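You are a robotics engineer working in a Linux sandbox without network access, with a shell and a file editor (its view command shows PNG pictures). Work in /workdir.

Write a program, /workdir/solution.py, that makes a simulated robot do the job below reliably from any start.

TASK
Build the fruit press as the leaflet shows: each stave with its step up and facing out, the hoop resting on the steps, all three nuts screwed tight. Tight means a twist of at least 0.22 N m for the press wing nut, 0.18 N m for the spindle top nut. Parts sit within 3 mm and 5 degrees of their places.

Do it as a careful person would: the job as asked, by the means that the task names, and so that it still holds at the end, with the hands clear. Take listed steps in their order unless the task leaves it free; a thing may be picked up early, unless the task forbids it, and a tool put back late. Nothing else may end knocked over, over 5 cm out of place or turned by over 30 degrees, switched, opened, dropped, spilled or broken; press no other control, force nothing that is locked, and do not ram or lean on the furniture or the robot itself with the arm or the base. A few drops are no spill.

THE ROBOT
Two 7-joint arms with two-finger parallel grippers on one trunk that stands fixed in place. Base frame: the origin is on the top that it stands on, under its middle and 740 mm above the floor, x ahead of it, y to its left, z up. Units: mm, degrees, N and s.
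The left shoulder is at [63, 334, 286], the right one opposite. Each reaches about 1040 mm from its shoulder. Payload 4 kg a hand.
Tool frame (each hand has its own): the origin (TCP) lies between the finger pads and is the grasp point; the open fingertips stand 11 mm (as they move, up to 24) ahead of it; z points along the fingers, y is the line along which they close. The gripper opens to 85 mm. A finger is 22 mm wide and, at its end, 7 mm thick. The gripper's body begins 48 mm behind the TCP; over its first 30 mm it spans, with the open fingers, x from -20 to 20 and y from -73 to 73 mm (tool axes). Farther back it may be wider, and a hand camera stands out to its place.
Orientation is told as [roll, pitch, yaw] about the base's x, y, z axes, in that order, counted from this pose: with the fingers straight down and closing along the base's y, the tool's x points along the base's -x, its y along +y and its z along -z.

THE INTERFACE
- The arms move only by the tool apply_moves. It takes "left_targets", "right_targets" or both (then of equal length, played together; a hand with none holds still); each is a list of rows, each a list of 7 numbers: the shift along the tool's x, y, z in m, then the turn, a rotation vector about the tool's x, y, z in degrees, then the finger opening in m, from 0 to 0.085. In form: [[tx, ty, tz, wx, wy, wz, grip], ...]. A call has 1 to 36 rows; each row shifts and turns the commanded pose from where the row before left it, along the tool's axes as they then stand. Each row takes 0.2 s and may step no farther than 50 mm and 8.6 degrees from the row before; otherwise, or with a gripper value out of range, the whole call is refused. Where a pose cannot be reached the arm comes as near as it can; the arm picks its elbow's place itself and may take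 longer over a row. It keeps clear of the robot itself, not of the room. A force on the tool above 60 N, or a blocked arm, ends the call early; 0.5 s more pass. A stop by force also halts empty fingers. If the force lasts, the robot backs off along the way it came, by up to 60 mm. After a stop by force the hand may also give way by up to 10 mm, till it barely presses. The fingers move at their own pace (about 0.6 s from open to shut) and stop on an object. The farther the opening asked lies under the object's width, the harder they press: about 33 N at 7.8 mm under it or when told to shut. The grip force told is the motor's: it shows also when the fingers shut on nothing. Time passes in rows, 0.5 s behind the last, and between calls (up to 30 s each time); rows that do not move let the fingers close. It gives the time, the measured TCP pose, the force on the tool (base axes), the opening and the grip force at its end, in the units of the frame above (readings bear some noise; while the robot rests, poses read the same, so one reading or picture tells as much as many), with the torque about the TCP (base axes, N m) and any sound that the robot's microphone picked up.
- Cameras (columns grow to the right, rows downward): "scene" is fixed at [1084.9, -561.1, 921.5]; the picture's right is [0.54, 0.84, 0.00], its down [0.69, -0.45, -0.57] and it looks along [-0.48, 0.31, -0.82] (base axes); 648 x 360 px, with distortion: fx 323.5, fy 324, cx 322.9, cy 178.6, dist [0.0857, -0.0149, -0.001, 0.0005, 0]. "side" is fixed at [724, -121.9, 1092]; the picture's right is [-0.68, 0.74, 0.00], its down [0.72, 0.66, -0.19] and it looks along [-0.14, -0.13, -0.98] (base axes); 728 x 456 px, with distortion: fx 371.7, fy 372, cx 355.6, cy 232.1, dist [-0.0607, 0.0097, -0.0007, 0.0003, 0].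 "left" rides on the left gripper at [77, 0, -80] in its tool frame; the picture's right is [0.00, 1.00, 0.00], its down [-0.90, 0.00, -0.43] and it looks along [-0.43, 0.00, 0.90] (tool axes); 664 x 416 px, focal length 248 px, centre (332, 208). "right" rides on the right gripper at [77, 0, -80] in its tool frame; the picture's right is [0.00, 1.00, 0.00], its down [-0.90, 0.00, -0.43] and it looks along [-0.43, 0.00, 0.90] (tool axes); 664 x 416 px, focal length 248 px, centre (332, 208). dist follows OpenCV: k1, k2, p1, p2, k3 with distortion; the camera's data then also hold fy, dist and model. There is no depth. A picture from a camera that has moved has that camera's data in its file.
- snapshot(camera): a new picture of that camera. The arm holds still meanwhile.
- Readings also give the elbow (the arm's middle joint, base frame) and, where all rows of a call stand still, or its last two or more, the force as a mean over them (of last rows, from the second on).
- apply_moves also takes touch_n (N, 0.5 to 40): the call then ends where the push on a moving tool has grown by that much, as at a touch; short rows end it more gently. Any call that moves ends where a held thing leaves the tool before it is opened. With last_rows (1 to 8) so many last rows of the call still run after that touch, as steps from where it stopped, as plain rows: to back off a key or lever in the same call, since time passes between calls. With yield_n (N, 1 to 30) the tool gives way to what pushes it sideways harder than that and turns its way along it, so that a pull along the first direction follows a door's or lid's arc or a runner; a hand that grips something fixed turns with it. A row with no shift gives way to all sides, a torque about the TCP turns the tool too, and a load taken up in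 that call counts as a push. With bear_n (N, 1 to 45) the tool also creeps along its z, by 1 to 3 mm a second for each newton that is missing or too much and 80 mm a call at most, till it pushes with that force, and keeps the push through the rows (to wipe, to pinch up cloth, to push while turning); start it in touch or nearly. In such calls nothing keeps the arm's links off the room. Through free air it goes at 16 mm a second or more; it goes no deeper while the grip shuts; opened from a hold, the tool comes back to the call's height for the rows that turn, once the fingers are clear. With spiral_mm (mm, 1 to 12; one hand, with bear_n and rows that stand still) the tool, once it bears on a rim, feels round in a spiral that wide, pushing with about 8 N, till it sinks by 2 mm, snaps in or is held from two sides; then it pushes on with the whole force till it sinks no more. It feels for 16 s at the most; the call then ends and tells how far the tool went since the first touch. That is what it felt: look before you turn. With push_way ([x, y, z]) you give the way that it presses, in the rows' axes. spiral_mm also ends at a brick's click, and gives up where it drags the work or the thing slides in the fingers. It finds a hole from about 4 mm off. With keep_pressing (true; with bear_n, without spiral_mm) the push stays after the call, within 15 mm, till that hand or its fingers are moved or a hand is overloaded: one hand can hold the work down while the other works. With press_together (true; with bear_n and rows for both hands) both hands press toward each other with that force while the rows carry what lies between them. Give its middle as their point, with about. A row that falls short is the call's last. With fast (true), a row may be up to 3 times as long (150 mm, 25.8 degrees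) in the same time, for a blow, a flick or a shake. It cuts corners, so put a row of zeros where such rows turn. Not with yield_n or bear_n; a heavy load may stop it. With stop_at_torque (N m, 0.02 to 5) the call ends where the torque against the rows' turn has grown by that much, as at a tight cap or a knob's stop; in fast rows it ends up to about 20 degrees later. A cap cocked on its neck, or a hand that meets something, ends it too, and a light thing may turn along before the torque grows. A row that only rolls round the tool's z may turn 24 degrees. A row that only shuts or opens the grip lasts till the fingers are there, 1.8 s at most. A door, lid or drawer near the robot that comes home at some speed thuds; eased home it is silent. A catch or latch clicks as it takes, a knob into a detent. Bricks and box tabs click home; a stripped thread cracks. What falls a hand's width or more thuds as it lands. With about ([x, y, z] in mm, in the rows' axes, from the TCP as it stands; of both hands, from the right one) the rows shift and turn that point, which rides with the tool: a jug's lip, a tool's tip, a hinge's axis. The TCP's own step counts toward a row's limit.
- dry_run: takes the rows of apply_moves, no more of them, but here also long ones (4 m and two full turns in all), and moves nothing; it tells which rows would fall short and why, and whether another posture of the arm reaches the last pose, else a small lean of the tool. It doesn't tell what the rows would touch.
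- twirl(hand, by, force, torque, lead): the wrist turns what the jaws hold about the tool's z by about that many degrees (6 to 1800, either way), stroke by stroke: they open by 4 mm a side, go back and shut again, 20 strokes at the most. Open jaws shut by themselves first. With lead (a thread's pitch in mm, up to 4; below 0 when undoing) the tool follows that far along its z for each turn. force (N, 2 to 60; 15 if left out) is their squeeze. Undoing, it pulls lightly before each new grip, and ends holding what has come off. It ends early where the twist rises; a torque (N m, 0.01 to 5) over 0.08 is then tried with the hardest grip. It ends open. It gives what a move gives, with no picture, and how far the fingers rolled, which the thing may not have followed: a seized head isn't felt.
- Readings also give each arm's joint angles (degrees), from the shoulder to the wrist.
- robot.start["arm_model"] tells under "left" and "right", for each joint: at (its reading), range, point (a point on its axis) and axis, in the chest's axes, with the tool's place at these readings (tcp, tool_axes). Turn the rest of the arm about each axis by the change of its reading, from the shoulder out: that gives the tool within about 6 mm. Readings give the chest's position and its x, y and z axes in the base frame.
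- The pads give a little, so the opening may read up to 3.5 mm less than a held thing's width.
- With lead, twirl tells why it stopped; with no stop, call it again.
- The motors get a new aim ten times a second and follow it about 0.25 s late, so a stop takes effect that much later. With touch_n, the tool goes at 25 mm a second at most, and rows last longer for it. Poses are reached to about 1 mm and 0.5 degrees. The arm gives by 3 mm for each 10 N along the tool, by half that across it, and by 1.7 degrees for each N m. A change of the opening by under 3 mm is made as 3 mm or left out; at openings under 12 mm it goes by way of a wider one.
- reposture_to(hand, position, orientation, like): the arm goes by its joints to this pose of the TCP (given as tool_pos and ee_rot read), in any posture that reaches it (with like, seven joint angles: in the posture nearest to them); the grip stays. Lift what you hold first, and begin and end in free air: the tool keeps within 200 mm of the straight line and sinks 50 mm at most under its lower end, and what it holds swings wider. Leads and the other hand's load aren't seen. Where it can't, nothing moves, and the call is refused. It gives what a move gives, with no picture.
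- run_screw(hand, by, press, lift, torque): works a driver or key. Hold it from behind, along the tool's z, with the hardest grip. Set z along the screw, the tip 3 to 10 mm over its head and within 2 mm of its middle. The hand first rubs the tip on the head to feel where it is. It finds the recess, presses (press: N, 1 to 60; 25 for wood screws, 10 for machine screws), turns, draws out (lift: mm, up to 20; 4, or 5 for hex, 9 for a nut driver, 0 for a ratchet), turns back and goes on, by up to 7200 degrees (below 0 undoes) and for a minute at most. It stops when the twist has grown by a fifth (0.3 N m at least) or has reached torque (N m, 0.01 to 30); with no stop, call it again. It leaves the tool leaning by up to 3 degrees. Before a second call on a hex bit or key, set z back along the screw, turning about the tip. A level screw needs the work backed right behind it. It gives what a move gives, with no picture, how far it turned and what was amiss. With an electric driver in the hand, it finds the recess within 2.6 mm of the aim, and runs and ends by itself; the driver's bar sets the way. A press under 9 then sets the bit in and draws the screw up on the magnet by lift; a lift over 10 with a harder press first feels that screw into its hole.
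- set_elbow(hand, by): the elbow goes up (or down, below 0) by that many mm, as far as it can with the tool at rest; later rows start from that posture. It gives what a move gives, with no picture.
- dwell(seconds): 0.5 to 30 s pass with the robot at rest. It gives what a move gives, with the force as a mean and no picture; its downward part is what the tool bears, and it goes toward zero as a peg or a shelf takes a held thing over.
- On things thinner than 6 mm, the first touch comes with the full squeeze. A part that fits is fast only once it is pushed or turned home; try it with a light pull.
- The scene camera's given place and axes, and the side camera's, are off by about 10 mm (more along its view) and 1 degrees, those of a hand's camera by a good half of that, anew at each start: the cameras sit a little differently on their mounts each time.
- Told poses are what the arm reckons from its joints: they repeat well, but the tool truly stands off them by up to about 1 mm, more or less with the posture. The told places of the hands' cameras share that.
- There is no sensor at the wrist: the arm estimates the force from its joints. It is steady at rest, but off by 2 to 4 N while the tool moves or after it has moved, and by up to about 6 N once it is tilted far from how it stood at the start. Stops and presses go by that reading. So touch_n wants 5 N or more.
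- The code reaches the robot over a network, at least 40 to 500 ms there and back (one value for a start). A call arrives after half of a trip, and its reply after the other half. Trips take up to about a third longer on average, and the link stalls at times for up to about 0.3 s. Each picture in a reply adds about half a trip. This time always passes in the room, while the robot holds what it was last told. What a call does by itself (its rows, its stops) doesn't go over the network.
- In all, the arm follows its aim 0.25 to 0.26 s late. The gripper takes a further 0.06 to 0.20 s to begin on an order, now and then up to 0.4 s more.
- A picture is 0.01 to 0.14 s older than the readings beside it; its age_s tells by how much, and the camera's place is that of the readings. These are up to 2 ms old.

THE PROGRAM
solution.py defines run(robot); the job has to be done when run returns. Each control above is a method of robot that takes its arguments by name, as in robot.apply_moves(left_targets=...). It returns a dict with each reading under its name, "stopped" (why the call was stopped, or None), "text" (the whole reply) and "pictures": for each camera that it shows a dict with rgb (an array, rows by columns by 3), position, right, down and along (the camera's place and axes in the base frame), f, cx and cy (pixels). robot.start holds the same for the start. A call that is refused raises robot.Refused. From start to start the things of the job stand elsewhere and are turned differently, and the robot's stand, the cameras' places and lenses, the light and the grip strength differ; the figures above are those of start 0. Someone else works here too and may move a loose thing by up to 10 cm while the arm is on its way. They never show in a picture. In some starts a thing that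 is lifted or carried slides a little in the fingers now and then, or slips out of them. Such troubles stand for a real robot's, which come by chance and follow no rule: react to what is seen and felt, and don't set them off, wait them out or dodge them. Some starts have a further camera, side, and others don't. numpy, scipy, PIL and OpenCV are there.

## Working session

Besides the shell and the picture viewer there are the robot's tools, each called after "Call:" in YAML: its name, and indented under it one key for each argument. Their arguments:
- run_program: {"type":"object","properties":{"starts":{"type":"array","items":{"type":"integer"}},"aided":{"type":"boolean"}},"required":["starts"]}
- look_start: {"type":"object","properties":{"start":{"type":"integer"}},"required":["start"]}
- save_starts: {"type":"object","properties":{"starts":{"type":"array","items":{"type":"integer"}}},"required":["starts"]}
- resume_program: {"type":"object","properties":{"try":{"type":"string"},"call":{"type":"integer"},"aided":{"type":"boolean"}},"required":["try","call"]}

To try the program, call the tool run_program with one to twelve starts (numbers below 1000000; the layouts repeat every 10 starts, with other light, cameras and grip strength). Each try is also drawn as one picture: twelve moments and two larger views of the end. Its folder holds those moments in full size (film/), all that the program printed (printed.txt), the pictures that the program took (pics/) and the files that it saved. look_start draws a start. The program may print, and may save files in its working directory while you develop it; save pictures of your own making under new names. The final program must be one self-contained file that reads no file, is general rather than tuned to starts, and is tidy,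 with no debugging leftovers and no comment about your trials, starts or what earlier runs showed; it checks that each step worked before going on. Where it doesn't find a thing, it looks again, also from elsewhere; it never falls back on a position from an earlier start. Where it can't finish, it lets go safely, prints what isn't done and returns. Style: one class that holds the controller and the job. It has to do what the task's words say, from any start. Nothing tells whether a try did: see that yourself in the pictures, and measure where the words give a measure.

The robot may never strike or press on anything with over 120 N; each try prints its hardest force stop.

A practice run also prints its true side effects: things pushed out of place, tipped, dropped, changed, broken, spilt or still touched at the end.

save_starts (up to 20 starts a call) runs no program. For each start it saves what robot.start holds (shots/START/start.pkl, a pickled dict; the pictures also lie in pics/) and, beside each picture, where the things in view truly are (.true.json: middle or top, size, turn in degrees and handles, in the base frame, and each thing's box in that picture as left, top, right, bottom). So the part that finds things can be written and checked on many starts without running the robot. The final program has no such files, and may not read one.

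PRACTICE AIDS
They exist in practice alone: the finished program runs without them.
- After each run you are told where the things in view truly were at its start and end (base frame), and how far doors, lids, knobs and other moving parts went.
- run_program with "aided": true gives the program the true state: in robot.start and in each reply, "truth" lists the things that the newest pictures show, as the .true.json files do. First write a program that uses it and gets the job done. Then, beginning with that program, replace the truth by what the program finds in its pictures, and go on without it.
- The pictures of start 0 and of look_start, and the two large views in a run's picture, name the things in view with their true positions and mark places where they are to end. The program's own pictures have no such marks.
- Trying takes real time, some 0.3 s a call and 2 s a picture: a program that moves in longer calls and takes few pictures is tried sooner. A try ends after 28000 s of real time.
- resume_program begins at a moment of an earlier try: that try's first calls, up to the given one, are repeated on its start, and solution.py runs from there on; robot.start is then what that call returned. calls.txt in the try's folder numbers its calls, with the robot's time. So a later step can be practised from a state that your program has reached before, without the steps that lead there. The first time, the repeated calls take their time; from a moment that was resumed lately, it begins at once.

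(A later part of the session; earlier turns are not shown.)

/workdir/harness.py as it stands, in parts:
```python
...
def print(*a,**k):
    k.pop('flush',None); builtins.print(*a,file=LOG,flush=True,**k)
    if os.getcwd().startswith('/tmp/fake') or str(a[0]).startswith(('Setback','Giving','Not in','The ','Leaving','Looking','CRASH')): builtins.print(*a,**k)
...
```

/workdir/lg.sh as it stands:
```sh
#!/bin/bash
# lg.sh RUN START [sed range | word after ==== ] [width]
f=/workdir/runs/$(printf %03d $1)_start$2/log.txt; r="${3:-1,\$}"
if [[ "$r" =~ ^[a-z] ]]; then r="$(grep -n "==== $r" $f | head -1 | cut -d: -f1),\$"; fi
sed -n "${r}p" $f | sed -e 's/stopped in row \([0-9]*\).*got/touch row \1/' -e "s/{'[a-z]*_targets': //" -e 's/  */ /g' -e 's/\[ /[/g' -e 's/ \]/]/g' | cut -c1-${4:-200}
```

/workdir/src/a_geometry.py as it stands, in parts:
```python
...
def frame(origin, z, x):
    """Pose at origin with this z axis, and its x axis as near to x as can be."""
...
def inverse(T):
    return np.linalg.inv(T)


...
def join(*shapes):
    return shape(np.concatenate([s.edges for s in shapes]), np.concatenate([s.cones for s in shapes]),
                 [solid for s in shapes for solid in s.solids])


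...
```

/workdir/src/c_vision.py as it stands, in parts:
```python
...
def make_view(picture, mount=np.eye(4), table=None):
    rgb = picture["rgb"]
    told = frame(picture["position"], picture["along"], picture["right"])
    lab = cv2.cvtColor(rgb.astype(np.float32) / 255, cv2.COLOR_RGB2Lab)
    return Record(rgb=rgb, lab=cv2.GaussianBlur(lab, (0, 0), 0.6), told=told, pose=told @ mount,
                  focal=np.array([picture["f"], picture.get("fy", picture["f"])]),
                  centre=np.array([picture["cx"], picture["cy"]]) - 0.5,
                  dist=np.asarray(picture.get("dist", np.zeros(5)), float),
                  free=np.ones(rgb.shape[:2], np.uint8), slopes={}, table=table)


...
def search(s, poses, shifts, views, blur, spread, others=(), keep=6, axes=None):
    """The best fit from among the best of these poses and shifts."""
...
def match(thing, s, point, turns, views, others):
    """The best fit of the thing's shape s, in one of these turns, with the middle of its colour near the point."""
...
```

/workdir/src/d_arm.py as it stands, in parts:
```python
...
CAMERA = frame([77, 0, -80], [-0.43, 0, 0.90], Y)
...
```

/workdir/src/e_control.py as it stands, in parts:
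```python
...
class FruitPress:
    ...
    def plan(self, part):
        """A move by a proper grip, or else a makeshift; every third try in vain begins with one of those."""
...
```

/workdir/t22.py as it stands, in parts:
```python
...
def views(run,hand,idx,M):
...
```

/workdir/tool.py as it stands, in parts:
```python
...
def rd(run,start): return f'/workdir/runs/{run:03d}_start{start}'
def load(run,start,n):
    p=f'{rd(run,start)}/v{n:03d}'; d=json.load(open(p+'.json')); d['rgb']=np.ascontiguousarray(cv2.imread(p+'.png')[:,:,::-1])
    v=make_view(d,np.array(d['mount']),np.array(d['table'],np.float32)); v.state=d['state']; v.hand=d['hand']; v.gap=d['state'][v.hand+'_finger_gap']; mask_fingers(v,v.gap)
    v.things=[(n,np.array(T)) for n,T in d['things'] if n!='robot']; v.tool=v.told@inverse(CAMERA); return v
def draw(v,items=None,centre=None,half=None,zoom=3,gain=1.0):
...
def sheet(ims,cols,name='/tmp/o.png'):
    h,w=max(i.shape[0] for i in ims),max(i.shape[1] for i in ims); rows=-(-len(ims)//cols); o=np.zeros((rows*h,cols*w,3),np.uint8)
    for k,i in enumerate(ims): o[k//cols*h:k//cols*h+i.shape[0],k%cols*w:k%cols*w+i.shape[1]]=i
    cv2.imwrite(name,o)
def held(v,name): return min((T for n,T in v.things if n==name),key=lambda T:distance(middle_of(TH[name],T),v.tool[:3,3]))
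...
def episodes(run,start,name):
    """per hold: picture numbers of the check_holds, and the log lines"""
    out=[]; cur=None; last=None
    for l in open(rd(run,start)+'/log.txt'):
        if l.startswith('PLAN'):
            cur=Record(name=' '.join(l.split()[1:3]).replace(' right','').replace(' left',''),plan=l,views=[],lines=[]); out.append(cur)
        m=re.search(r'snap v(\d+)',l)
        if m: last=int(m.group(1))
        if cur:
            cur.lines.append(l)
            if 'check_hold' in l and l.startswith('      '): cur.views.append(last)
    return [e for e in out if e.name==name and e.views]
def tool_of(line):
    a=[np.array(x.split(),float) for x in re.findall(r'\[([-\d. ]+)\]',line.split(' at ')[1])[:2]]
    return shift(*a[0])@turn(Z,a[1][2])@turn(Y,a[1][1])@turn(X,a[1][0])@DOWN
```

View /tmp/o.png

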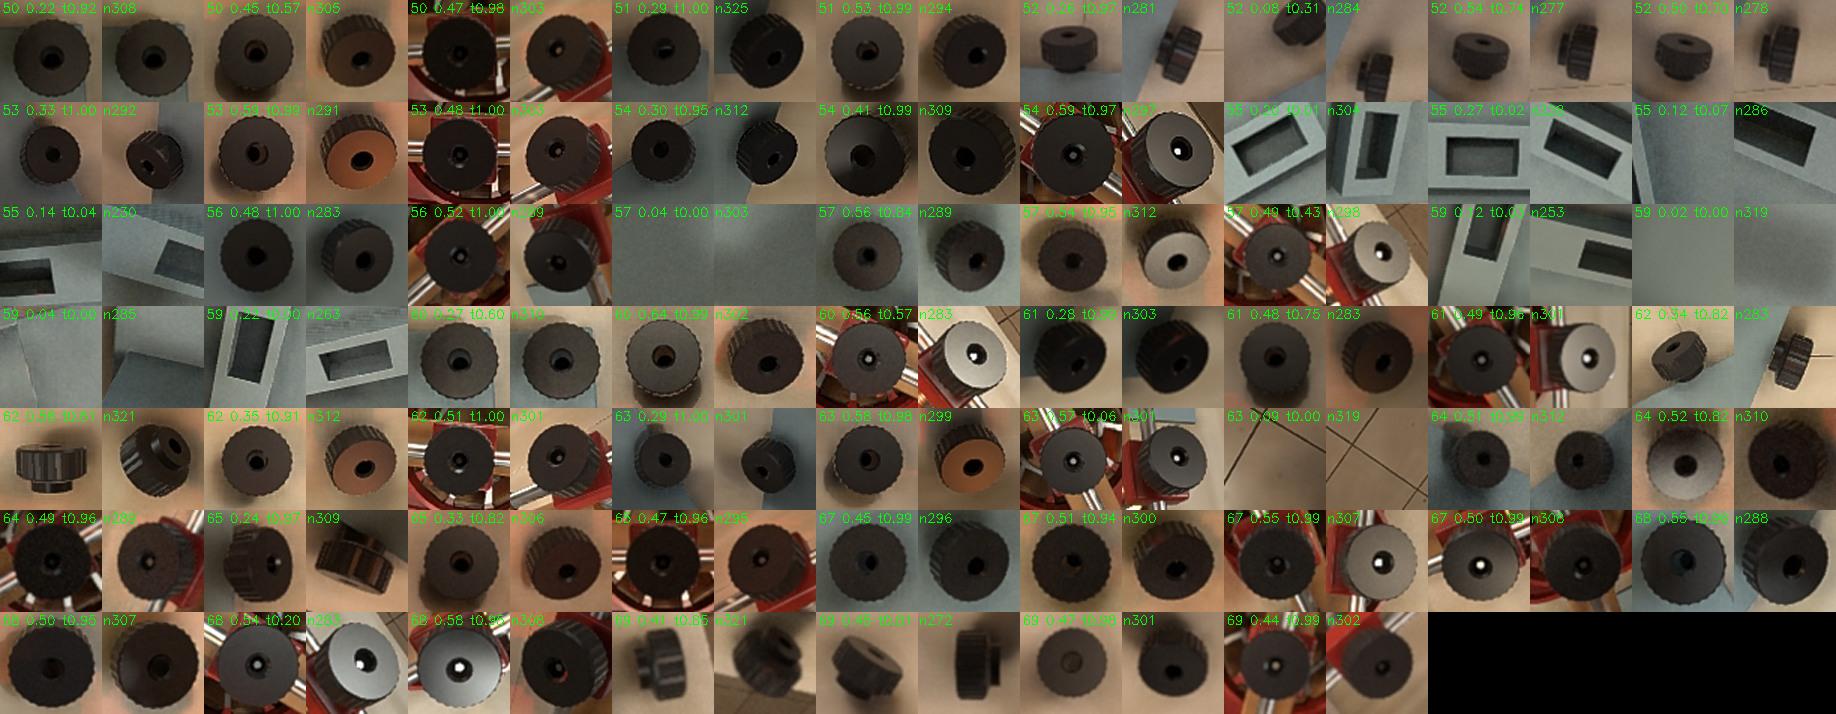

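```bash
cd /workdir && export OMP_NUM_THREADS=1 && cat > t61.py <<'E'
from tool import *
out=[]
for s in (60,61,62,67):
    last=None
    for l in open(rd(23,s)+'/log.txt'):
        if re.match(r'#\d+ t',l): last=l
        m=re.search(r'snap v(\d+)',l)
        if m and last and ('approach.travel' in last or 'fit_in' in last):
            d=json.load(open(f'{rd(23,s)}/v{m.group(1)}.json')); T=frame(d['position'],d['along'],d['right'])@inverse(CAMERA)
            out.append((inverse(tool_of(last))@T)[:3,3])
out=np.array(out); np.set_printoptions(precision=2); print(len(out),np.median(out,axis=0),np.percentile(np.linalg.norm(out-np.median(out,axis=0),axis=1),[50,90,99,100]))
# lateral offset from the aim when pressed
o=[eval(re.sub(r'\s+',',',re.search(r'off aim \[\s*(.*?)\s*\]',l).group(1))) for s in range(60,70) for l in open(rd(23,s)+'/log.txt') if 'PRESSED' in l]
print(len(o),np.percentile(np.hypot(*np.array(o).T[:2]),[50,90,100]))
import collections
print(collections.Counter((l.split()[1],l.split()[4]) for s in range(60,70) for l in open(rd(23,s)+'/log.txt') if l.startswith('LOWERED')))
E
python t61.py; grep -h "PLAN ring\|PLAN plunger\|PLAN beam\|PLAN bar" runs/023_start6*/log.txt | cut -c1-125 | sort | uniq -c | sort -k3,3 | awk '{$8="";$7=""; print}' | cut -c1-120
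```

```text
249 [-0.    0.05 -0.02] [0.42 0.8  1.63 3.11]
308 [1.19 4.49 7.82]
Counter({('stave', '1'): 70, ('hoop', '1'): 8, ('stave', '2'): 8, ('plunger', '1'): 7, ('bar', '1'): 7, ('beam', '1'): 6, ('stave', '3'): 6, ('ring', '3'): 5, ('stave', '13'): 5, ('beam', '3'): 3, ('stave', '5'): 3, ('hoop', '2'): 2, ('stave', '9'): 2, ('stave', '56'): 2, ('stave', '7'): 2, ('ring', '2'): 2, ('plunger', '2'): 2, ('ring', '57'): 2, ('bar', '25'): 1, ('stave', '25'): 1, ('ring', '10'): 1, ('stave', '17'): 1, ('ring', '20'): 1, ('stave', '6'): 1, ('ring', '85'): 1, ('bar', '55'): 1, ('ring', '56'): 1, ('ring', '49'): 1})
1 PLAN bar left final False   w27.6 grip [0.0, 0.0, 27.9] rpy [0.0, 0.0, 0.0] tilt 0->0 to [410.5, 57.4, -0.0] rpy [0
1 PLAN bar right final False   w27.6 grip [0.0, 14.9, 30.2] rpy [0.0, -30.0, -90.0] tilt 33->30 to [443.6, 51.5, -0.0
1 PLAN bar right final False   w27.6 grip [0.0, 19.6, 26.5] rpy [0.0, 45.0, 90.0] tilt 45->45 to [390.0, 52.7, -0.0]
1 PLAN bar right final False   w27.6 grip [0.0, 21.0, 27.9] rpy [0.0, -45.0, -90.0] tilt 24->45 to [449.9, 51.7, -0.0
1 PLAN bar right final False   w27.6 grip [0.0, 21.0, 27.9] rpy [0.0, -45.0, -90.0] tilt 34->45 to [387.7, 52.3, -0.0
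1 PLAN bar right final False   w27.6 grip [0.0, 21.0, 27.9] rpy [0.0, -45.0, -90.0] tilt 45->45 to [379.3, 54.5, -0.0
1 PLAN bar right final False   w27.6 grip [0.0, 17.5, 28.7] rpy [0.0, -30.0, -90.0] tilt 30->30 to [466.5, -31.3, -0.
1 PLAN bar right final True   w27.6 grip [0.0, 0.0, 25.9] rpy [0.0, 0.0, 0.0] tilt 0->0 to [550.5, -182.6, 230.5] rpy
1 PLAN bar right final True   w27.6 grip [10.0, 0.0, 23.3] rpy [0.0, -30.0, 180.0] tilt 30->30 to [557.8, -173.0, 230.5
1 PLAN bar right final True   w27.6 grip [10.0, 0.0, 23.3] rpy [0.0, -30.0, 180.0] tilt 30->30 to [552.7, -158.4, 230.5
1 PLAN bar right final True   w27.6 grip [0.0, 0.0, 27.9] rpy [0.0, 0.0, 0.0] tilt 3->0 to [366.5, 128.7, 230.5] rpy [0
1 PLAN bar right final True   w27.6 grip [0.0, 0.0, 27.9] rpy [0.0, 0.0, 0.0] tilt 6->0 to [559.3, -165.5, 230.5] rpy [
1 PLAN bar right final True   w27.6 grip [0.0, 0.0, 25.9] rpy [0.0, 0.0, 0.0] tilt 15->0 to [549.9, -168.3, 230.5] rpy
1 PLAN bar right final True   w27.6 grip [0.0, 0.0, 25.9] rpy [0.0, 0.0, 0.0] tilt 0->0 to [547.7, -167.7, 230.5] rpy [
1 PLAN bar right final True   w27.6 grip [0.0, 0.0, 25.9] rpy [0.0, 0.0, 0.0] tilt 0->0 to [550.0, -167.3, 230.5] rpy [
1 PLAN bar right final True   w27.6 grip [0.0, 0.0, 25.9] rpy [0.0, 0.0, 0.0] tilt 0->0 to [563.6, -188.5, 230.5] rpy [
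1 PLAN beam left final True   w10 grip [0.0, 0.0, 86.0] rpy [0.0, 0.0, -90.0] tilt 0->0 to [367.0, 129.0, 170.0] rpy [0
1 PLAN beam right final True   w10 grip [0.0, 0.0, 86.0] rpy [0.0, 0.0, -90.0] tilt 0->0 to [551.1, -169.4, 170.0] rpy
1 PLAN beam right final True   w10 grip [0.0, 0.0, 86.0] rpy [0.0, 0.0, -90.0] tilt 0->0 to [551.2, -168.3, 170.0] rpy
1 PLAN beam right final True   w10 grip [0.0, 0.0, 86.0] rpy [0.0, 0.0, -90.0] tilt 0->0 to [551.3, -183.3, 170.0] rpy
1 PLAN beam right final True   w10 grip [0.0, 0.0, 86.0] rpy [0.0, 0.0, -90.0] tilt 0->0 to [555.1, -158.6, 170.0] rpy
1 PLAN beam right final True   w10 grip [0.0, 0.0, 86.0] rpy [0.0, 0.0, -90.0] tilt 0->0 to [558.7, -174.9, 170.0] rpy
1 PLAN beam right final True   w10 grip [0.0, 0.0, 86.0] rpy [0.0, 0.0, -90.0] tilt 0->0 to [560.6, -165.8, 170.0] rpy
1 PLAN beam right final True   w10 grip [0.0, 0.0, 86.0] rpy [0.0, 0.0, 0.0] tilt 0->0 to [564.4, -189.3, 170.0] rpy [0
1 PLAN beam right final True   w10 grip [0.0, 0.0, 86.0] rpy [0.0, 0.0, 180.0] tilt 0->0 to [549.4, -169.2, 170.0] rpy
1 PLAN plunger left final False   w26 grip [2.6, 0.0, 91.7] rpy [0.0, 15.0, 0.0] tilt 6->15 to [467.2, -30.3, 0.0] rpy
1 PLAN plunger left final True   w26 grip [0.0, 0.0, 97.0] rpy [0.0, 0.0, 180.0] tilt 0->0 to [367.2, 129.7, 30.0] rpy
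1 PLAN plunger right final False   w26 grip [-2.6, 0.0, 91.7] rpy [0.0, 15.0, 180.0] tilt 15->15 to [450.5, 51.3, 0.0]
1 PLAN plunger right final False   w26 grip [-6.5, 0.0, 89.7] rpy [0.0, -40.0, 0.0] tilt 40->40 to [458.2, 45.3, 0.0]
1 PLAN plunger right final False   w26 grip [-6.5, 0.0, 89.7] rpy [0.0, 40.0, 180.0] tilt 40->40 to [414.7, 41.8, 0.0]
1 PLAN plunger right final False   w26 grip [-6.5, 0.0, 89.7] rpy [0.0, 40.0, 180.0] tilt 40->40 to [479.8, 54.0, 0.0]
1 PLAN plunger right final False   w26 grip [6.5, 0.0, 89.7] rpy [0.0, 40.0, 0.0] tilt 40->40 to [431.2, 51.2, 0.0] rp
1 PLAN plunger right final False   w26 grip [6.5, 0.0, 89.7] rpy [0.0, 40.0, 0.0] tilt 40->40 to [464.0, 50.1, 0.0] rp
1 PLAN plunger right final False   w26 grip [-8.7, 0.0, 87.0] rpy [0.0, 60.0, 180.0] tilt 49->60 to [448.7, 50.7, 0.0]
1 PLAN plunger right final False   w26 grip [8.7, 0.0, 87.0] rpy [0.0, 60.0, 0.0] tilt 50->60 to [430.3, 56.9, 0.0] rp
1 PLAN plunger right final True   w26 grip [0.0, 0.0, 97.0] rpy [0.0, 0.0, 0.0] tilt 0->0 to [548.7, -169.3, 30.0] rpy
1 PLAN plunger right final True   w26 grip [0.0, 0.0, 97.0] rpy [0.0, 0.0, 0.0] tilt 0->0 to [550.3, -183.1, 30.0] rpy
1 PLAN plunger right final True   w26 grip [0.0, 0.0, 97.0] rpy [0.0, 0.0, 0.0] tilt 0->0 to [550.5, -168.7, 30.0] rpy
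1 PLAN plunger right final True   w26 grip [0.0, 0.0, 97.0] rpy [0.0, 0.0, 0.0] tilt 0->0 to [551.2, -168.8, 30.0] rpy
1 PLAN plunger right final True   w26 grip [0.0, 0.0, 97.0] rpy [0.0, 0.0, 0.0] tilt 0->0 to [554.7, -158.2, 30.0] rpy
1 PLAN plunger right final True   w26 grip [0.0, 0.0, 97.0] rpy [0.0, 0.0, 0.0] tilt 0->0 to [558.2, -174.7, 30.0] rpy
1 PLAN plunger right final True   w26 grip [0.0, 0.0, 97.0] rpy [0.0, 0.0, 0.0] tilt 0->0 to [559.8, -166.0, 30.0] rpy
1 PLAN plunger right final True   w26 grip [0.0, 0.0, 97.0] rpy [0.0, 0.0, 0.0] tilt 0->0 to [564.0, -189.9, 30.0] rpy
1 PLAN ring left final True   w24.5 grip [-33.4, 38.4, 30.8] rpy [0.0, -10.0, -135.0] tilt 10->10 to [366.0, 130.1, 30
1 PLAN ring left final True   w24.5 grip [27.0, 43.2, 30.8] rpy [0.0, -10.0, -36.0] tilt 10->10 to [369.0, 131.3, 30.0
1 PLAN ring right final True   w24.5 grip [19.0, 47.2, 30.8] rpy [-0.0, 10.0, -18.0] tilt 10->10 to [550.0, -168.8, 30
1 PLAN ring right final True   w24.5 grip [19.0, 47.2, 30.8] rpy [-0.0, 10.0, -18.0] tilt 10->10 to [557.9, -175.0, 30
1 PLAN ring right final True   w24.5 grip [-17.5, 48.1, 30.1] rpy [0.0, -18.0, -153.0] tilt 18->18 to [550.7, -168.6,
1 PLAN ring right final True   w24.5 grip [-17.5, 48.1, 30.1] rpy [0.0, -18.0, -153.0] tilt 18->18 to [559.1, -164.8,
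1 PLAN ring right final True   w24.5 grip [-17.5, 48.1, 30.1] rpy [0.0, -18.0, -153.0] tilt 18->18 to [562.8, -191.3,
1 PLAN ring right final True   w24.5 grip [-29.1, 42.8, 30.9] rpy [0.0, -26.0, -135.0] tilt 26->26 to [551.0, -182.4,
1 PLAN ring right final True   w24.5 grip [-27.2, 44.7, 29.3] rpy [0.0, -34.0, -135.0] tilt 34->34 to [550.3, -169.5,
1 PLAN ring right final True   w24.5 grip [-27.2, 44.7, 29.3] rpy [-0.0, 34.0, 45.0] tilt 34->34 to [549.7, -168.9, 30
1 PLAN ring right final True   w24.5 grip [19.0, 47.2, 30.8] rpy [-0.0, 10.0, -18.0] tilt 10->10 to [554.4, -159.6, 30.
1 PLAN ring right final True   w24.5 grip [23.1, 45.3, 29.1] rpy [0.0, 0.0, -27.0] tilt 0->0 to [548.4, -169.1, 30.0] r
```

```bash
cd /workdir && grep -H "LOWERED ring\|LOWERED stave.* calls [0-9][0-9]\|LOWERED bar.* calls [0-9][0-9]" runs/023_start6*/log.txt | cut -c10-120; ./lg.sh 23 68 ring 190 | grep -v "snap\|refit base\|align ring\|match" | sed -n 6,75p
```

```text
start60/log.txt:LOWERED ring True calls 3 [0.3, 0.4, -0.1] [0.0, 0.0, 0.0]
start60/log.txt:LOWERED bar True calls 25 [-1.2, -0.1, 0.3] [-0.3, -0.4, -0.2]
start61/log.txt:LOWERED ring True calls 3 [1.1, 0.7, 1.2] [-0.3, -0.2, -0.1]
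start61/log.txt:LOWERED stave True calls 25 [-2.0, -0.2, -1.2] [-0.1, -0.1, 0.0]
start61/log.txt:LOWERED stave True calls 13 [-0.3, -0.4, -0.3] [0.2, -0.1, 0.1]
start62/log.txt:LOWERED ring True calls 10 [0.7, 0.3, 1.0] [-0.3, -0.1, 0.2]
start62/log.txt:LOWERED stave True calls 17 [0.8, -0.7, -1.0] [-0.2, -0.0, 0.1]
start62/log.txt:LOWERED stave False calls 56 [-1.7, 8.3, 23.9] [0.1, -0.1, 0.0]
start63/log.txt:LOWERED ring True calls 20 [0.4, 0.1, 0.2] [-0.0, -0.2, -0.6]
start64/log.txt:LOWERED ring True calls 3 [0.5, 0.7, 1.6] [-0.1, -0.4, 0.3]
start64/log.txt:LOWERED stave True calls 13 [-0.7, -0.6, -1.7] [-0.3, 0.2, -0.1]
start64/log.txt:LOWERED stave True calls 13 [-0.8, -0.5, -1.5] [0.1, 0.1, 0.2]
start65/log.txt:LOWERED ring True calls 3 [1.5, 0.5, 0.3] [0.0, -0.1, -0.2]
start66/log.txt:LOWERED ring True calls 2 [-1.3, 0.2, -0.7] [0.1, 0.0, -0.1]
start67/log.txt:LOWERED ring True calls 85 [2.4, 1.1, 3.4] [-0.4, -0.3, -0.9]
start67/log.txt:LOWERED stave True calls 13 [0.1, 0.4, -0.6] [-0.4, -0.1, 0.3]
start67/log.txt:LOWERED bar True calls 55 [-0.8, 0.2, -1.4] [-0.3, 0.1, 2.3]
start68/log.txt:LOWERED ring False calls 57 [0.7, -2.6, 136.6] [0.1, -0.5, -0.8]
start68/log.txt:LOWERED ring False calls 57 [0.9, -3.6, 142.3] [0.1, -0.9, -1.2]
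start68/log.txt:LOWERED ring False calls 56 [0.2, -4.1, 142.6] [-0.3, -0.2, -0.5]
start68/log.txt:LOWERED ring True calls 49 [0.1, -10.5, 0.9] [-0.1, 0.1, 0.2]
start68/log.txt:LOWERED ring True calls 3 [0.6, -0.2, -0.3] [-0.1, -0.2, -0.2]
start68/log.txt:LOWERED stave False calls 56 [4.1, 5.4, 15.8] [0.0, -0.1, 0.1]
start68/log.txt:LOWERED stave True calls 13 [-0.8, 0.4, -1.0] [-0.0, 0.3, -0.1]
start69/log.txt:LOWERED ring True calls 2 [0.3, -0.9, -0.5] [0.4, 0.2, -0.6]
PLAN ring right final True score -3.0 w24.5 grip [-27.2, 44.7, 29.3] rpy [0.0, -34.0, -135.0] tilt 34->34 to [550.3, -169.5, 30.0] rpy [0.0, 0.0, -180.0] 4.9s
#34 t111.0 r travel.set_fingers 1 at [788.6 -98. 148.5] [37.7 15.8 -138.3] F [-0.1 -0.7 -0.5] Tz 0.19 gap 40.9 0.1 J [27 58 -10 56 54 56 -22]
#35 t117.0 r approach.travel 25 at [893.4 -204.3 92.4] [0.2 -34. 34.6] F [-1.4 -0.8 0.3] Tz 0.18 gap 40.9 0.1 J [-1 69 -12 38 -11 45 -140]
 approach ring 0.69 n1872 by [-0.0, -0.1, -0.4] [-0.2, 0.0, 0.1]
 refit ring 0.69 n591 by [-0.1, 0.1, -0.5] [-0.2, 0.0, 0.1]
#37 t120.7 r fetch.grasp 4 10 at [893.1 -204.3 36.9] [0.2 -34. 34.7] F [-2.3 -0.4 1.2] Tz 0.17 gap 40.9 0.1 J [-1 73 -12 40 -12 40 -137]
#38 t122.5 r squeeze.set_fingers 1 at [893.1 -204.4 37.4] [0.1 -34.1 34.6] F [-2.4 -0.5 1.9] Tz 0.13 gap 22.1 21.9 J [-1 73 -12 40 -12 40 -137]
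#39 t124.4 r advance.fetch 2 at [893.3 -204.2 67.] [-0.1 -34. 34.8] F [-2.1 -1.1 -2.4] Tz 0.1 gap 20.8 19.9 J [-2 71 -13 39 -10 42 -139]
 check_hold ring 0.12 n417 by [0.0, 0.0, -0.0] [-0.0, -0.0, -0.1]
 slid? 0.24 in tool [3.8, -0.4, 1.8] [0.5, 2.9, -0.9]
#41 t130.0 r travel.swing_to at [577.8 -214.4 419.9] [-0.2 -34.3 45.3] F [-0.9 -1. -2.1] Tz -0.03 gap 20.8 20.3 J [12 11 17 84 -32 65 -123]
#42 t131.7 r fit_in.travel 5 at [577.9 -214.8 249.7] [-0.2 -34.3 45.2] F [-1.7 -0.2 -1.4] Tz 0.03 gap 20.8 19.8 J [8 19 12 106 -47 40 -99]
 check_hold ring 0.18 n415 by [0.2, 0.0, 0.0] [-0.1, -0.1, -0.1]
 slid? 0.25 in tool [4.1, 0.1, 2.9] [-0.1, 3.6, -0.8]
#44 t133.5 r advance.fit_in 2 at [577.5 -213.7 240.] [0.1 -34.1 44.5] F [-1.7 0.1 -1.6] Tz 0.08 gap 20.8 20.0 J [8 20 12 107 -48 39 -99]
 check_hold ring 0.21 n417 by [0.2, 0.1, 0.1] [0.0, -0.0, -0.1]
#46 t136.9 r press.press 36 7 at [577.5 -216. 223.5] [-0.3 -34.1 44.3] F [-1.3 -3.2 -2.4] Tz 0.03 gap 20.5 19.6 J [7 21 11 109 -51 36 -95] 
 >> ["touch row 10"]
#47 t138.5 r press.press 4 11 at [578.3 -215.7 217.2] [-0.2 -34.2 44.2] F [-0.4 -4.2 -0.2] Tz 0.14 gap 20.5 19.5 J [6 21 10 109 -52 36 -94]
#48 t140.4 r press.press 7 11 at [577.7 -215.9 199.7] [-0.2 -34.1 44.3] F [-2.6 -3.3 0.1] Tz 0.08 gap 20.5 19.9 J [5 23 9 111 -55 34 -90] 
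 >> ["touch row 2"]
 PRESSED ring to 139.8 off aim [0.2 -1.9 -0.3] grip [-0.2, 0.0, -0.4] rpy [-0.0, -0.2, -0.0]
#49 t141.4 r lower.lower 1 at [577.6 -216.1 205.7] [-0.5 -34. 44.4] F [-1.1 -4.1 -3.9] Tz -0.08 gap 20.5 19.4 J [6 22 9 110 -54 34 -92]
 check_hold ring 0.15 n412 by [0.2, 0.1, -0.4] [0.0, 0.0, -0.1]
 slid? 0.22 in tool [4.0, -0.2, 1.9] [-0.2, 0.0, -0.6]
 slid? 0.26 in tool [0.9, -0.1, 3.3] [0.1, -2.9, -0.9]
#51 t144.2 r press.press 35 7 at [578.4 -216. 200.4] [-0.2 -34.1 44.2] F [-1.7 -2. -1.4] Tz 0.13 gap 20.5 20.0 J [5 23 9 111 -55 34 -90] 
 >> ["touch row 7"]
#52 t146.2 r press.press 4 11 at [578.7 -216. 199.4] [0. -34.5 44.1] F [-1.4 -2.2 0.3] Tz 0.29 gap 20.5 20.1 J [5 23 8 111 -56 34 -89] 
 >> ["touch row 4"]
 PRESSED ring to 139.7 off aim [0.3 -3.2 -0.2] grip [-0.2, 0.0, -0.4] rpy [-0.0, -0.2, -0.0]
#53 t147.2 r lower.lower 1 at [578.1 -216.4 206.] [-0.1 -34.4 44.2] F [-1.5 -1.3 -2.7] Tz 0.1 gap 20.5 18.8 J [5 22 9 110 -55 34 -91]
 check_hold ring 0.15 n413 by [0.0, 0.1, -0.3] [-0.0, -0.0, -0.0]
 slid? 0.19 in tool [3.1, -0.1, 2.0] [-0.4, 0.1, 0.1]
 slid? 0.27 in tool [1.7, -0.3, 1.8] [0.1, -2.6, -0.9]
#55 t150.2 r press.press 35 7 at [577. -216.5 199.4] [0.3 -34.6 44.] F [-1.6 -0.6 -0.4] Tz 0.15 gap 20.5 19.6 J [4 23 8 111 -56 34 -89] 
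 >> ["touch row 8"]
#56 t152.2 r press.press 4 11 at [577.2 -216.6 199.4] [0.2 -34.6 44.1] F [-2.1 -0.9 0.1] Tz 0.22 gap 20.5 19.2 J [4 23 8 111 -56 34 -88] 
 >> ["touch row 4"]
 PRESSED ring to 139.9 off aim [0.5 -3.5 -0.7] grip [-0.2, 0.0, -0.4] rpy [-0.0, -0.2, -0.0]
#57 t153.1 r lower.lower 1 at [577.1 -216.2 205.5] [-0.2 -34.1 44.4] F [-1.8 0.3 -1.8] Tz 0.06 gap 20.5 19.5 J [6 22 9 110 -54 34 -91]
 check_hold ring 0.14 n413 by [0.1, 0.0, -0.3] [-0.1, -0.0, -0.1]
 slid? 0.26 in tool [1.4, -0.1, 2.2] [-0.0, -2.7, -0.5]
#59 t156.2 r press.press 35 7 at [578.8 -217.9 199.5] [0.1 -34.4 44.3] F [-1.4 -0.3 -0.5] Tz 0.14 gap 20.5 19.4 J [4 23 8 111 -56 34 -89] 
 >> ["touch row 8"]
#60 t157.8 r press.press 4 11 at [578.5 -217.3 198.7] [0.6 -35.2 44.] F [-3.1 0.1 9.5] Tz 0.16 gap 20.5 19.6 J [3 24 7 111 -58 34 -87]
 PRESSED ring to 139.6 off aim [-3.3 -3. -5.2] grip [-0.2, 0.0, -0.4] rpy [-0.0, -0.2, -0.0]
#61 t158.7 r lower.lower 1 at [577.7 -217.9 199.2] [0.1 -34.5 44.2] F [-1.4 0.2 -0.6] Tz 0.17 gap 20.5 19.5 J [4 23 8 111 -56 34 -89]
 check_hold ring 0.13 n415 by [0.0, 0.3, -0.4] [0.1, 0.2, -0.2]
 slid? 0.27 in tool [1.7, 0.0, 1.8] [-0.2, -2.9, -0.9]
#63 t162.0 r press.press 36 7 at [579.5 -216.3 199.1] [0.1 -34.4 44.3] F [-0.9 -1.4 -0.4] Tz 0.03 gap 20.5 19.8 J [5 23 8 111 -56 34 -89] 
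 >> ["touch row 9"]
#64 t163.6 r press.press 4 11 at [579.7 -216.6 198.7] [0.5 -35.1 44.1] F [-2.3 -3.1 9.5] Tz 0.06 gap 20.5 20.0 J [4 24 8 111 -57 34 -88]
 PRESSED ring to 139.5 off aim [-3.2 -3.6 -5.7] grip [-0.2, 0.0, -0.4] rpy [-0.0, -0.2, -0.0]
#65 t164.5 r lower.lower 1 at [579.1 -216. 199.6] [-0.2 -34.2 44.4] F [-1.5 -0.6 0.2] Tz -0.08 gap 20.5 20.3 J [5 23 8 111 -55 34 -90]
 check_hold ring 0.13 n417 by [-0.1, -0.2, -0.0] [0.1, 0.1, 0.1]
 slid? 0.21 in tool [1.3, 0.2, 2.8] [-0.4, 0.7, 0.2]
#67 t168.0 r press.press 36 7 at [578.3 -216. 199.7] [-0.2 -34.2 44.2] F [-0.8 -2.3 -1.3] Tz 0.05 gap 20.5 19.6 J [5 23 8 111 -55 34 -90] 
 >> ["touch row 9"]
#68 t169.6 r press.press 4 11 at [578.5 -216.5 199.2] [0.1 -34.8 44.] F [-1.6 -5.4 8.6] Tz 0.11 gap 20.5 18.8 J [4 23 8 111 -57 33 -88]
 PRESSED ring to 139.6 off aim [-2.6 -4.1 -6.3] grip [-0.2, 0.0, -0.4] rpy [-0.0, -0.2, -0.0]
#69 t170.5 r lower.lower 1 at [577.7 -216.1 199.6] [-0.3 -34.2 44.2] F [0.1 -4.1 -0.9] Tz 0.04 gap 20.5 19.8 J [5 23 8 111 -56 33 -90]
 check_hold ring 0.13 n415 by [-0.0, 0.0, -0.1] [-0.0, 0.1, -0.0]
 slid? 0.25 in tool [1.5, -0.1, 1.8] [-0.3, -3.1, -0.9]
#71 t173.8 r press.press 36 7 at [576.3 -217. 199.4] [0.1 -34.5 44.] F [-0.1 -0.5 0.3] Tz 0.12 gap 20.5 19.5 J [5 23 8 111 -56 34 -89] 
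 >> ["touch row 9"]
#72 t175.3 r press.press 4 11 at [576.4 -217.5 199.] [0.2 -34.9 43.9] F [-1.2 -1. 10.] Tz 0.08 gap 20.5 19.3 J [4 23 8 112 -57 34 -88]
 PRESSED ring to 139.5 off aim [-3.2 -2.4 -5.6] grip [-0.2, 0.0, -0.4] rpy [-0.0, -0.2, -0.0]
#73 t176.3 r lower.lower 1 at [576.4 -217. 199.6] [-0.2 -34.3 44.1] F [1.7 1.5 -0.6] Tz -0.07 gap 20.5 19.9 J [5 23 8 111 -56 33 -89]
 check_hold ring 0.16 n412 by [0.2, 0.2, -0.2] [-0.1, -0.0, -0.2]
```

```bash
cd /workdir && export OMP_NUM_THREADS=1 && cat > t62.py <<'E'
from tool import *
ims=[]
for run,s in ((23,60),(23,62),(23,63),(23,67),(23,68),(23,65)):
    e=episodes(run,s,'ring')[0]; print(s,e.views[:3],e.plan[:110]); print(''.join(re.sub(r'F \[.*?\] ','',l)[:130].rstrip()+'\n' for l in e.lines[:22] if any(k in l for k in ('squeeze','advance.fetch','check_hold','slid'))))
    v=load(run,s,e.views[0]); T=held(v,'ring')
    ims.append(draw(v,[(TH['ring'].shape,T)],centre=(332,200),half=(200,150),zoom=1.6,gain=1.4))
sheet(ims,3)
E
python t62.py
```

```text
60 [13, 14, 15] PLAN ring right final True score -0.7 w24.5 grip [19.0, 47.2, 30.8] rpy [-0.0, 10.0, -18.0] tilt 10->10 to [55
#38 t116.6 r squeeze.set_fingers 1 at [ 811.1 -211.4   38.5] [  0.   10.  164.8] Tz 0.16 gap 25.3 30.5 J [  7  74 -16  27  21  71
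#39 t117.7 r advance.fetch 2 at [ 811.  -211.6   68.2] [  0.2   9.9 164.8] Tz 0.21 gap 25.3 30.6 J [  8  73 -16  25  21  74 -31]
      check_hold ring 0.64 n488 by [0.3, 0.8, -0.3] [0.4, -0.1, 0.2]
      check_hold ring 0.68 n488 by [0.8, 0.0, 0.3] [0.2, -0.2, -0.1]
      check_hold ring 0.68 n488 by [0.1, 0.0, 0.2] [0.0, -0.1, 0.1]

62 [13, 14, 15] PLAN ring right final True score -1.3 w24.5 grip [-17.5, 48.1, 30.1] rpy [0.0, -18.0, -153.0] tilt 18->18 to [
#38 t108.5 r squeeze.set_fingers 1 at [ 852.2 -199.7   37.6] [ -0.1 -18.   24.4] Tz 0.05 gap 24.4 28.4 J [   7   74   -2   29   -4
#39 t109.6 r advance.fetch 2 at [ 852.3 -199.7   68.3] [  0.1 -18.1  24.4] Tz 0.01 gap 24.4 27.9 J [   7   72   -2   27   -4   63
      check_hold ring 0.63 n494 by [-1.0, -0.0, 0.8] [0.4, 0.0, 0.7]
      check_hold ring 0.72 n493 by [-0.3, -0.1, -0.4] [-0.0, 0.0, -0.2]
      check_hold ring 0.72 n493 by [-0.2, -0.1, -0.2] [-0.0, 0.0, 0.0]

63 [13, 14, 15] PLAN ring right final True score 0.3 w24.5 grip [19.0, 47.2, 30.8] rpy [-0.0, 10.0, -18.0] tilt 10->10 to [554
#38 t108.6 r squeeze.set_fingers 1 at [ 796.4 -193.3   38.3] [  0.1  10.  161.6] Tz 0.17 gap 25.1 24.6 J [  9  72 -16  33  22  68
#39 t109.6 r advance.fetch 2 at [ 795.7 -192.6   68.8] [  0.2  10.  161.7] Tz -0.16 gap 25.1 24.9 J [  9  70 -16  31  22  72 -37]
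      check_hold ring 0.64 n482 by [0.7, 0.3, -0.4] [0.2, -0.0, -0.4]
      check_hold ring 0.68 n481 by [-0.3, -0.3, 0.1] [-0.0, -0.0, -0.1]
      check_hold ring 0.68 n480 by [-0.3, 0.0, 0.2] [0.0, -0.0, 0.1]

67 [13, 14, 15] PLAN ring right final True score -2.1 w24.5 grip [-29.1, 42.8, 30.9] rpy [0.0, -26.0, -135.0] tilt 26->26 to [
#38 t126.0 r squeeze.set_fingers 1 at [ 869.9 -218.8   39.1] [ -0.2 -26.   34. ] Tz -0.24 gap 21.9 34.3 J [   2   72   -4   37  -1
#39 t127.5 r advance.fetch 2 at [ 869.8 -218.1   68.1] [ -0.4 -26.   34.2] Tz -0.14 gap 21.9 34.0 J [   2   70   -3   36  -12   52
      check_hold ring 0.13 n467 by [-0.6, 0.4, 0.2] [0.6, 0.5, 0.2]
      slid? 0.30 in tool [2.6, -0.0, -0.6] [-0.0, -0.0, -1.1]
      slid? 0.33 in tool [2.9, -0.1, -0.9] [-0.2, 0.1, -1.7]
      check_hold ring 0.49 n466 by [0.8, 0.4, 0.1] [-0.4, -0.2, 0.6]

68 [13, 14, 15] PLAN ring right final True score -3.0 w24.5 grip [-27.2, 44.7, 29.3] rpy [0.0, -34.0, -135.0] tilt 34->34 to [
#38 t122.5 r squeeze.set_fingers 1 at [ 893.1 -204.4   37.4] [  0.1 -34.1  34.6] Tz 0.13 gap 22.1 21.9 J [  -1   73  -12   40  -12
#39 t124.4 r advance.fetch 2 at [ 893.3 -204.2   67. ] [ -0.1 -34.   34.8] Tz 0.1 gap 20.8 19.9 J [  -2   71  -13   39  -10   42 -
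      check_hold ring 0.12 n417 by [0.0, 0.0, -0.0] [-0.0, -0.0, -0.1]
      slid? 0.24 in tool [3.8, -0.4, 1.8] [0.5, 2.9, -0.9]
      check_hold ring 0.18 n415 by [0.2, 0.0, 0.0] [-0.1, -0.1, -0.1]
      slid? 0.25 in tool [4.1, 0.1, 2.9] [-0.1, 3.6, -0.8]
      check_hold ring 0.21 n417 by [0.2, 0.1, 0.1] [0.0, -0.0, -0.1]

65 [13, 14, 15] PLAN ring right final True score -0.2 w24.5 grip [19.0, 47.2, 30.8] rpy [-0.0, 10.0, -18.0] tilt 10->10 to [55
#38 t117.0 r squeeze.set_fingers 1 at [ 806.2 -203.4   38.2] [ -0.1   9.9 161.8] Tz 0.12 gap 25.2 29.6 J [  8  74 -16  29  21  70
#39 t118.1 r advance.fetch 2 at [ 805.9 -202.7   68. ] [  0.1   9.9 161.9] Tz -0.34 gap 25.2 29.6 J [  9  72 -15  26  21  74 -35]
      check_hold ring 0.65 n467 by [0.4, 0.6, 0.6] [0.2, -0.0, -0.1]
      check_hold ring 0.71 n467 by [0.4, -0.5, -0.5] [-0.0, -0.0, 0.0]
      check_hold ring 0.69 n467 by [0.3, -0.1, 0.0] [0.1, -0.0, 0.0]
```

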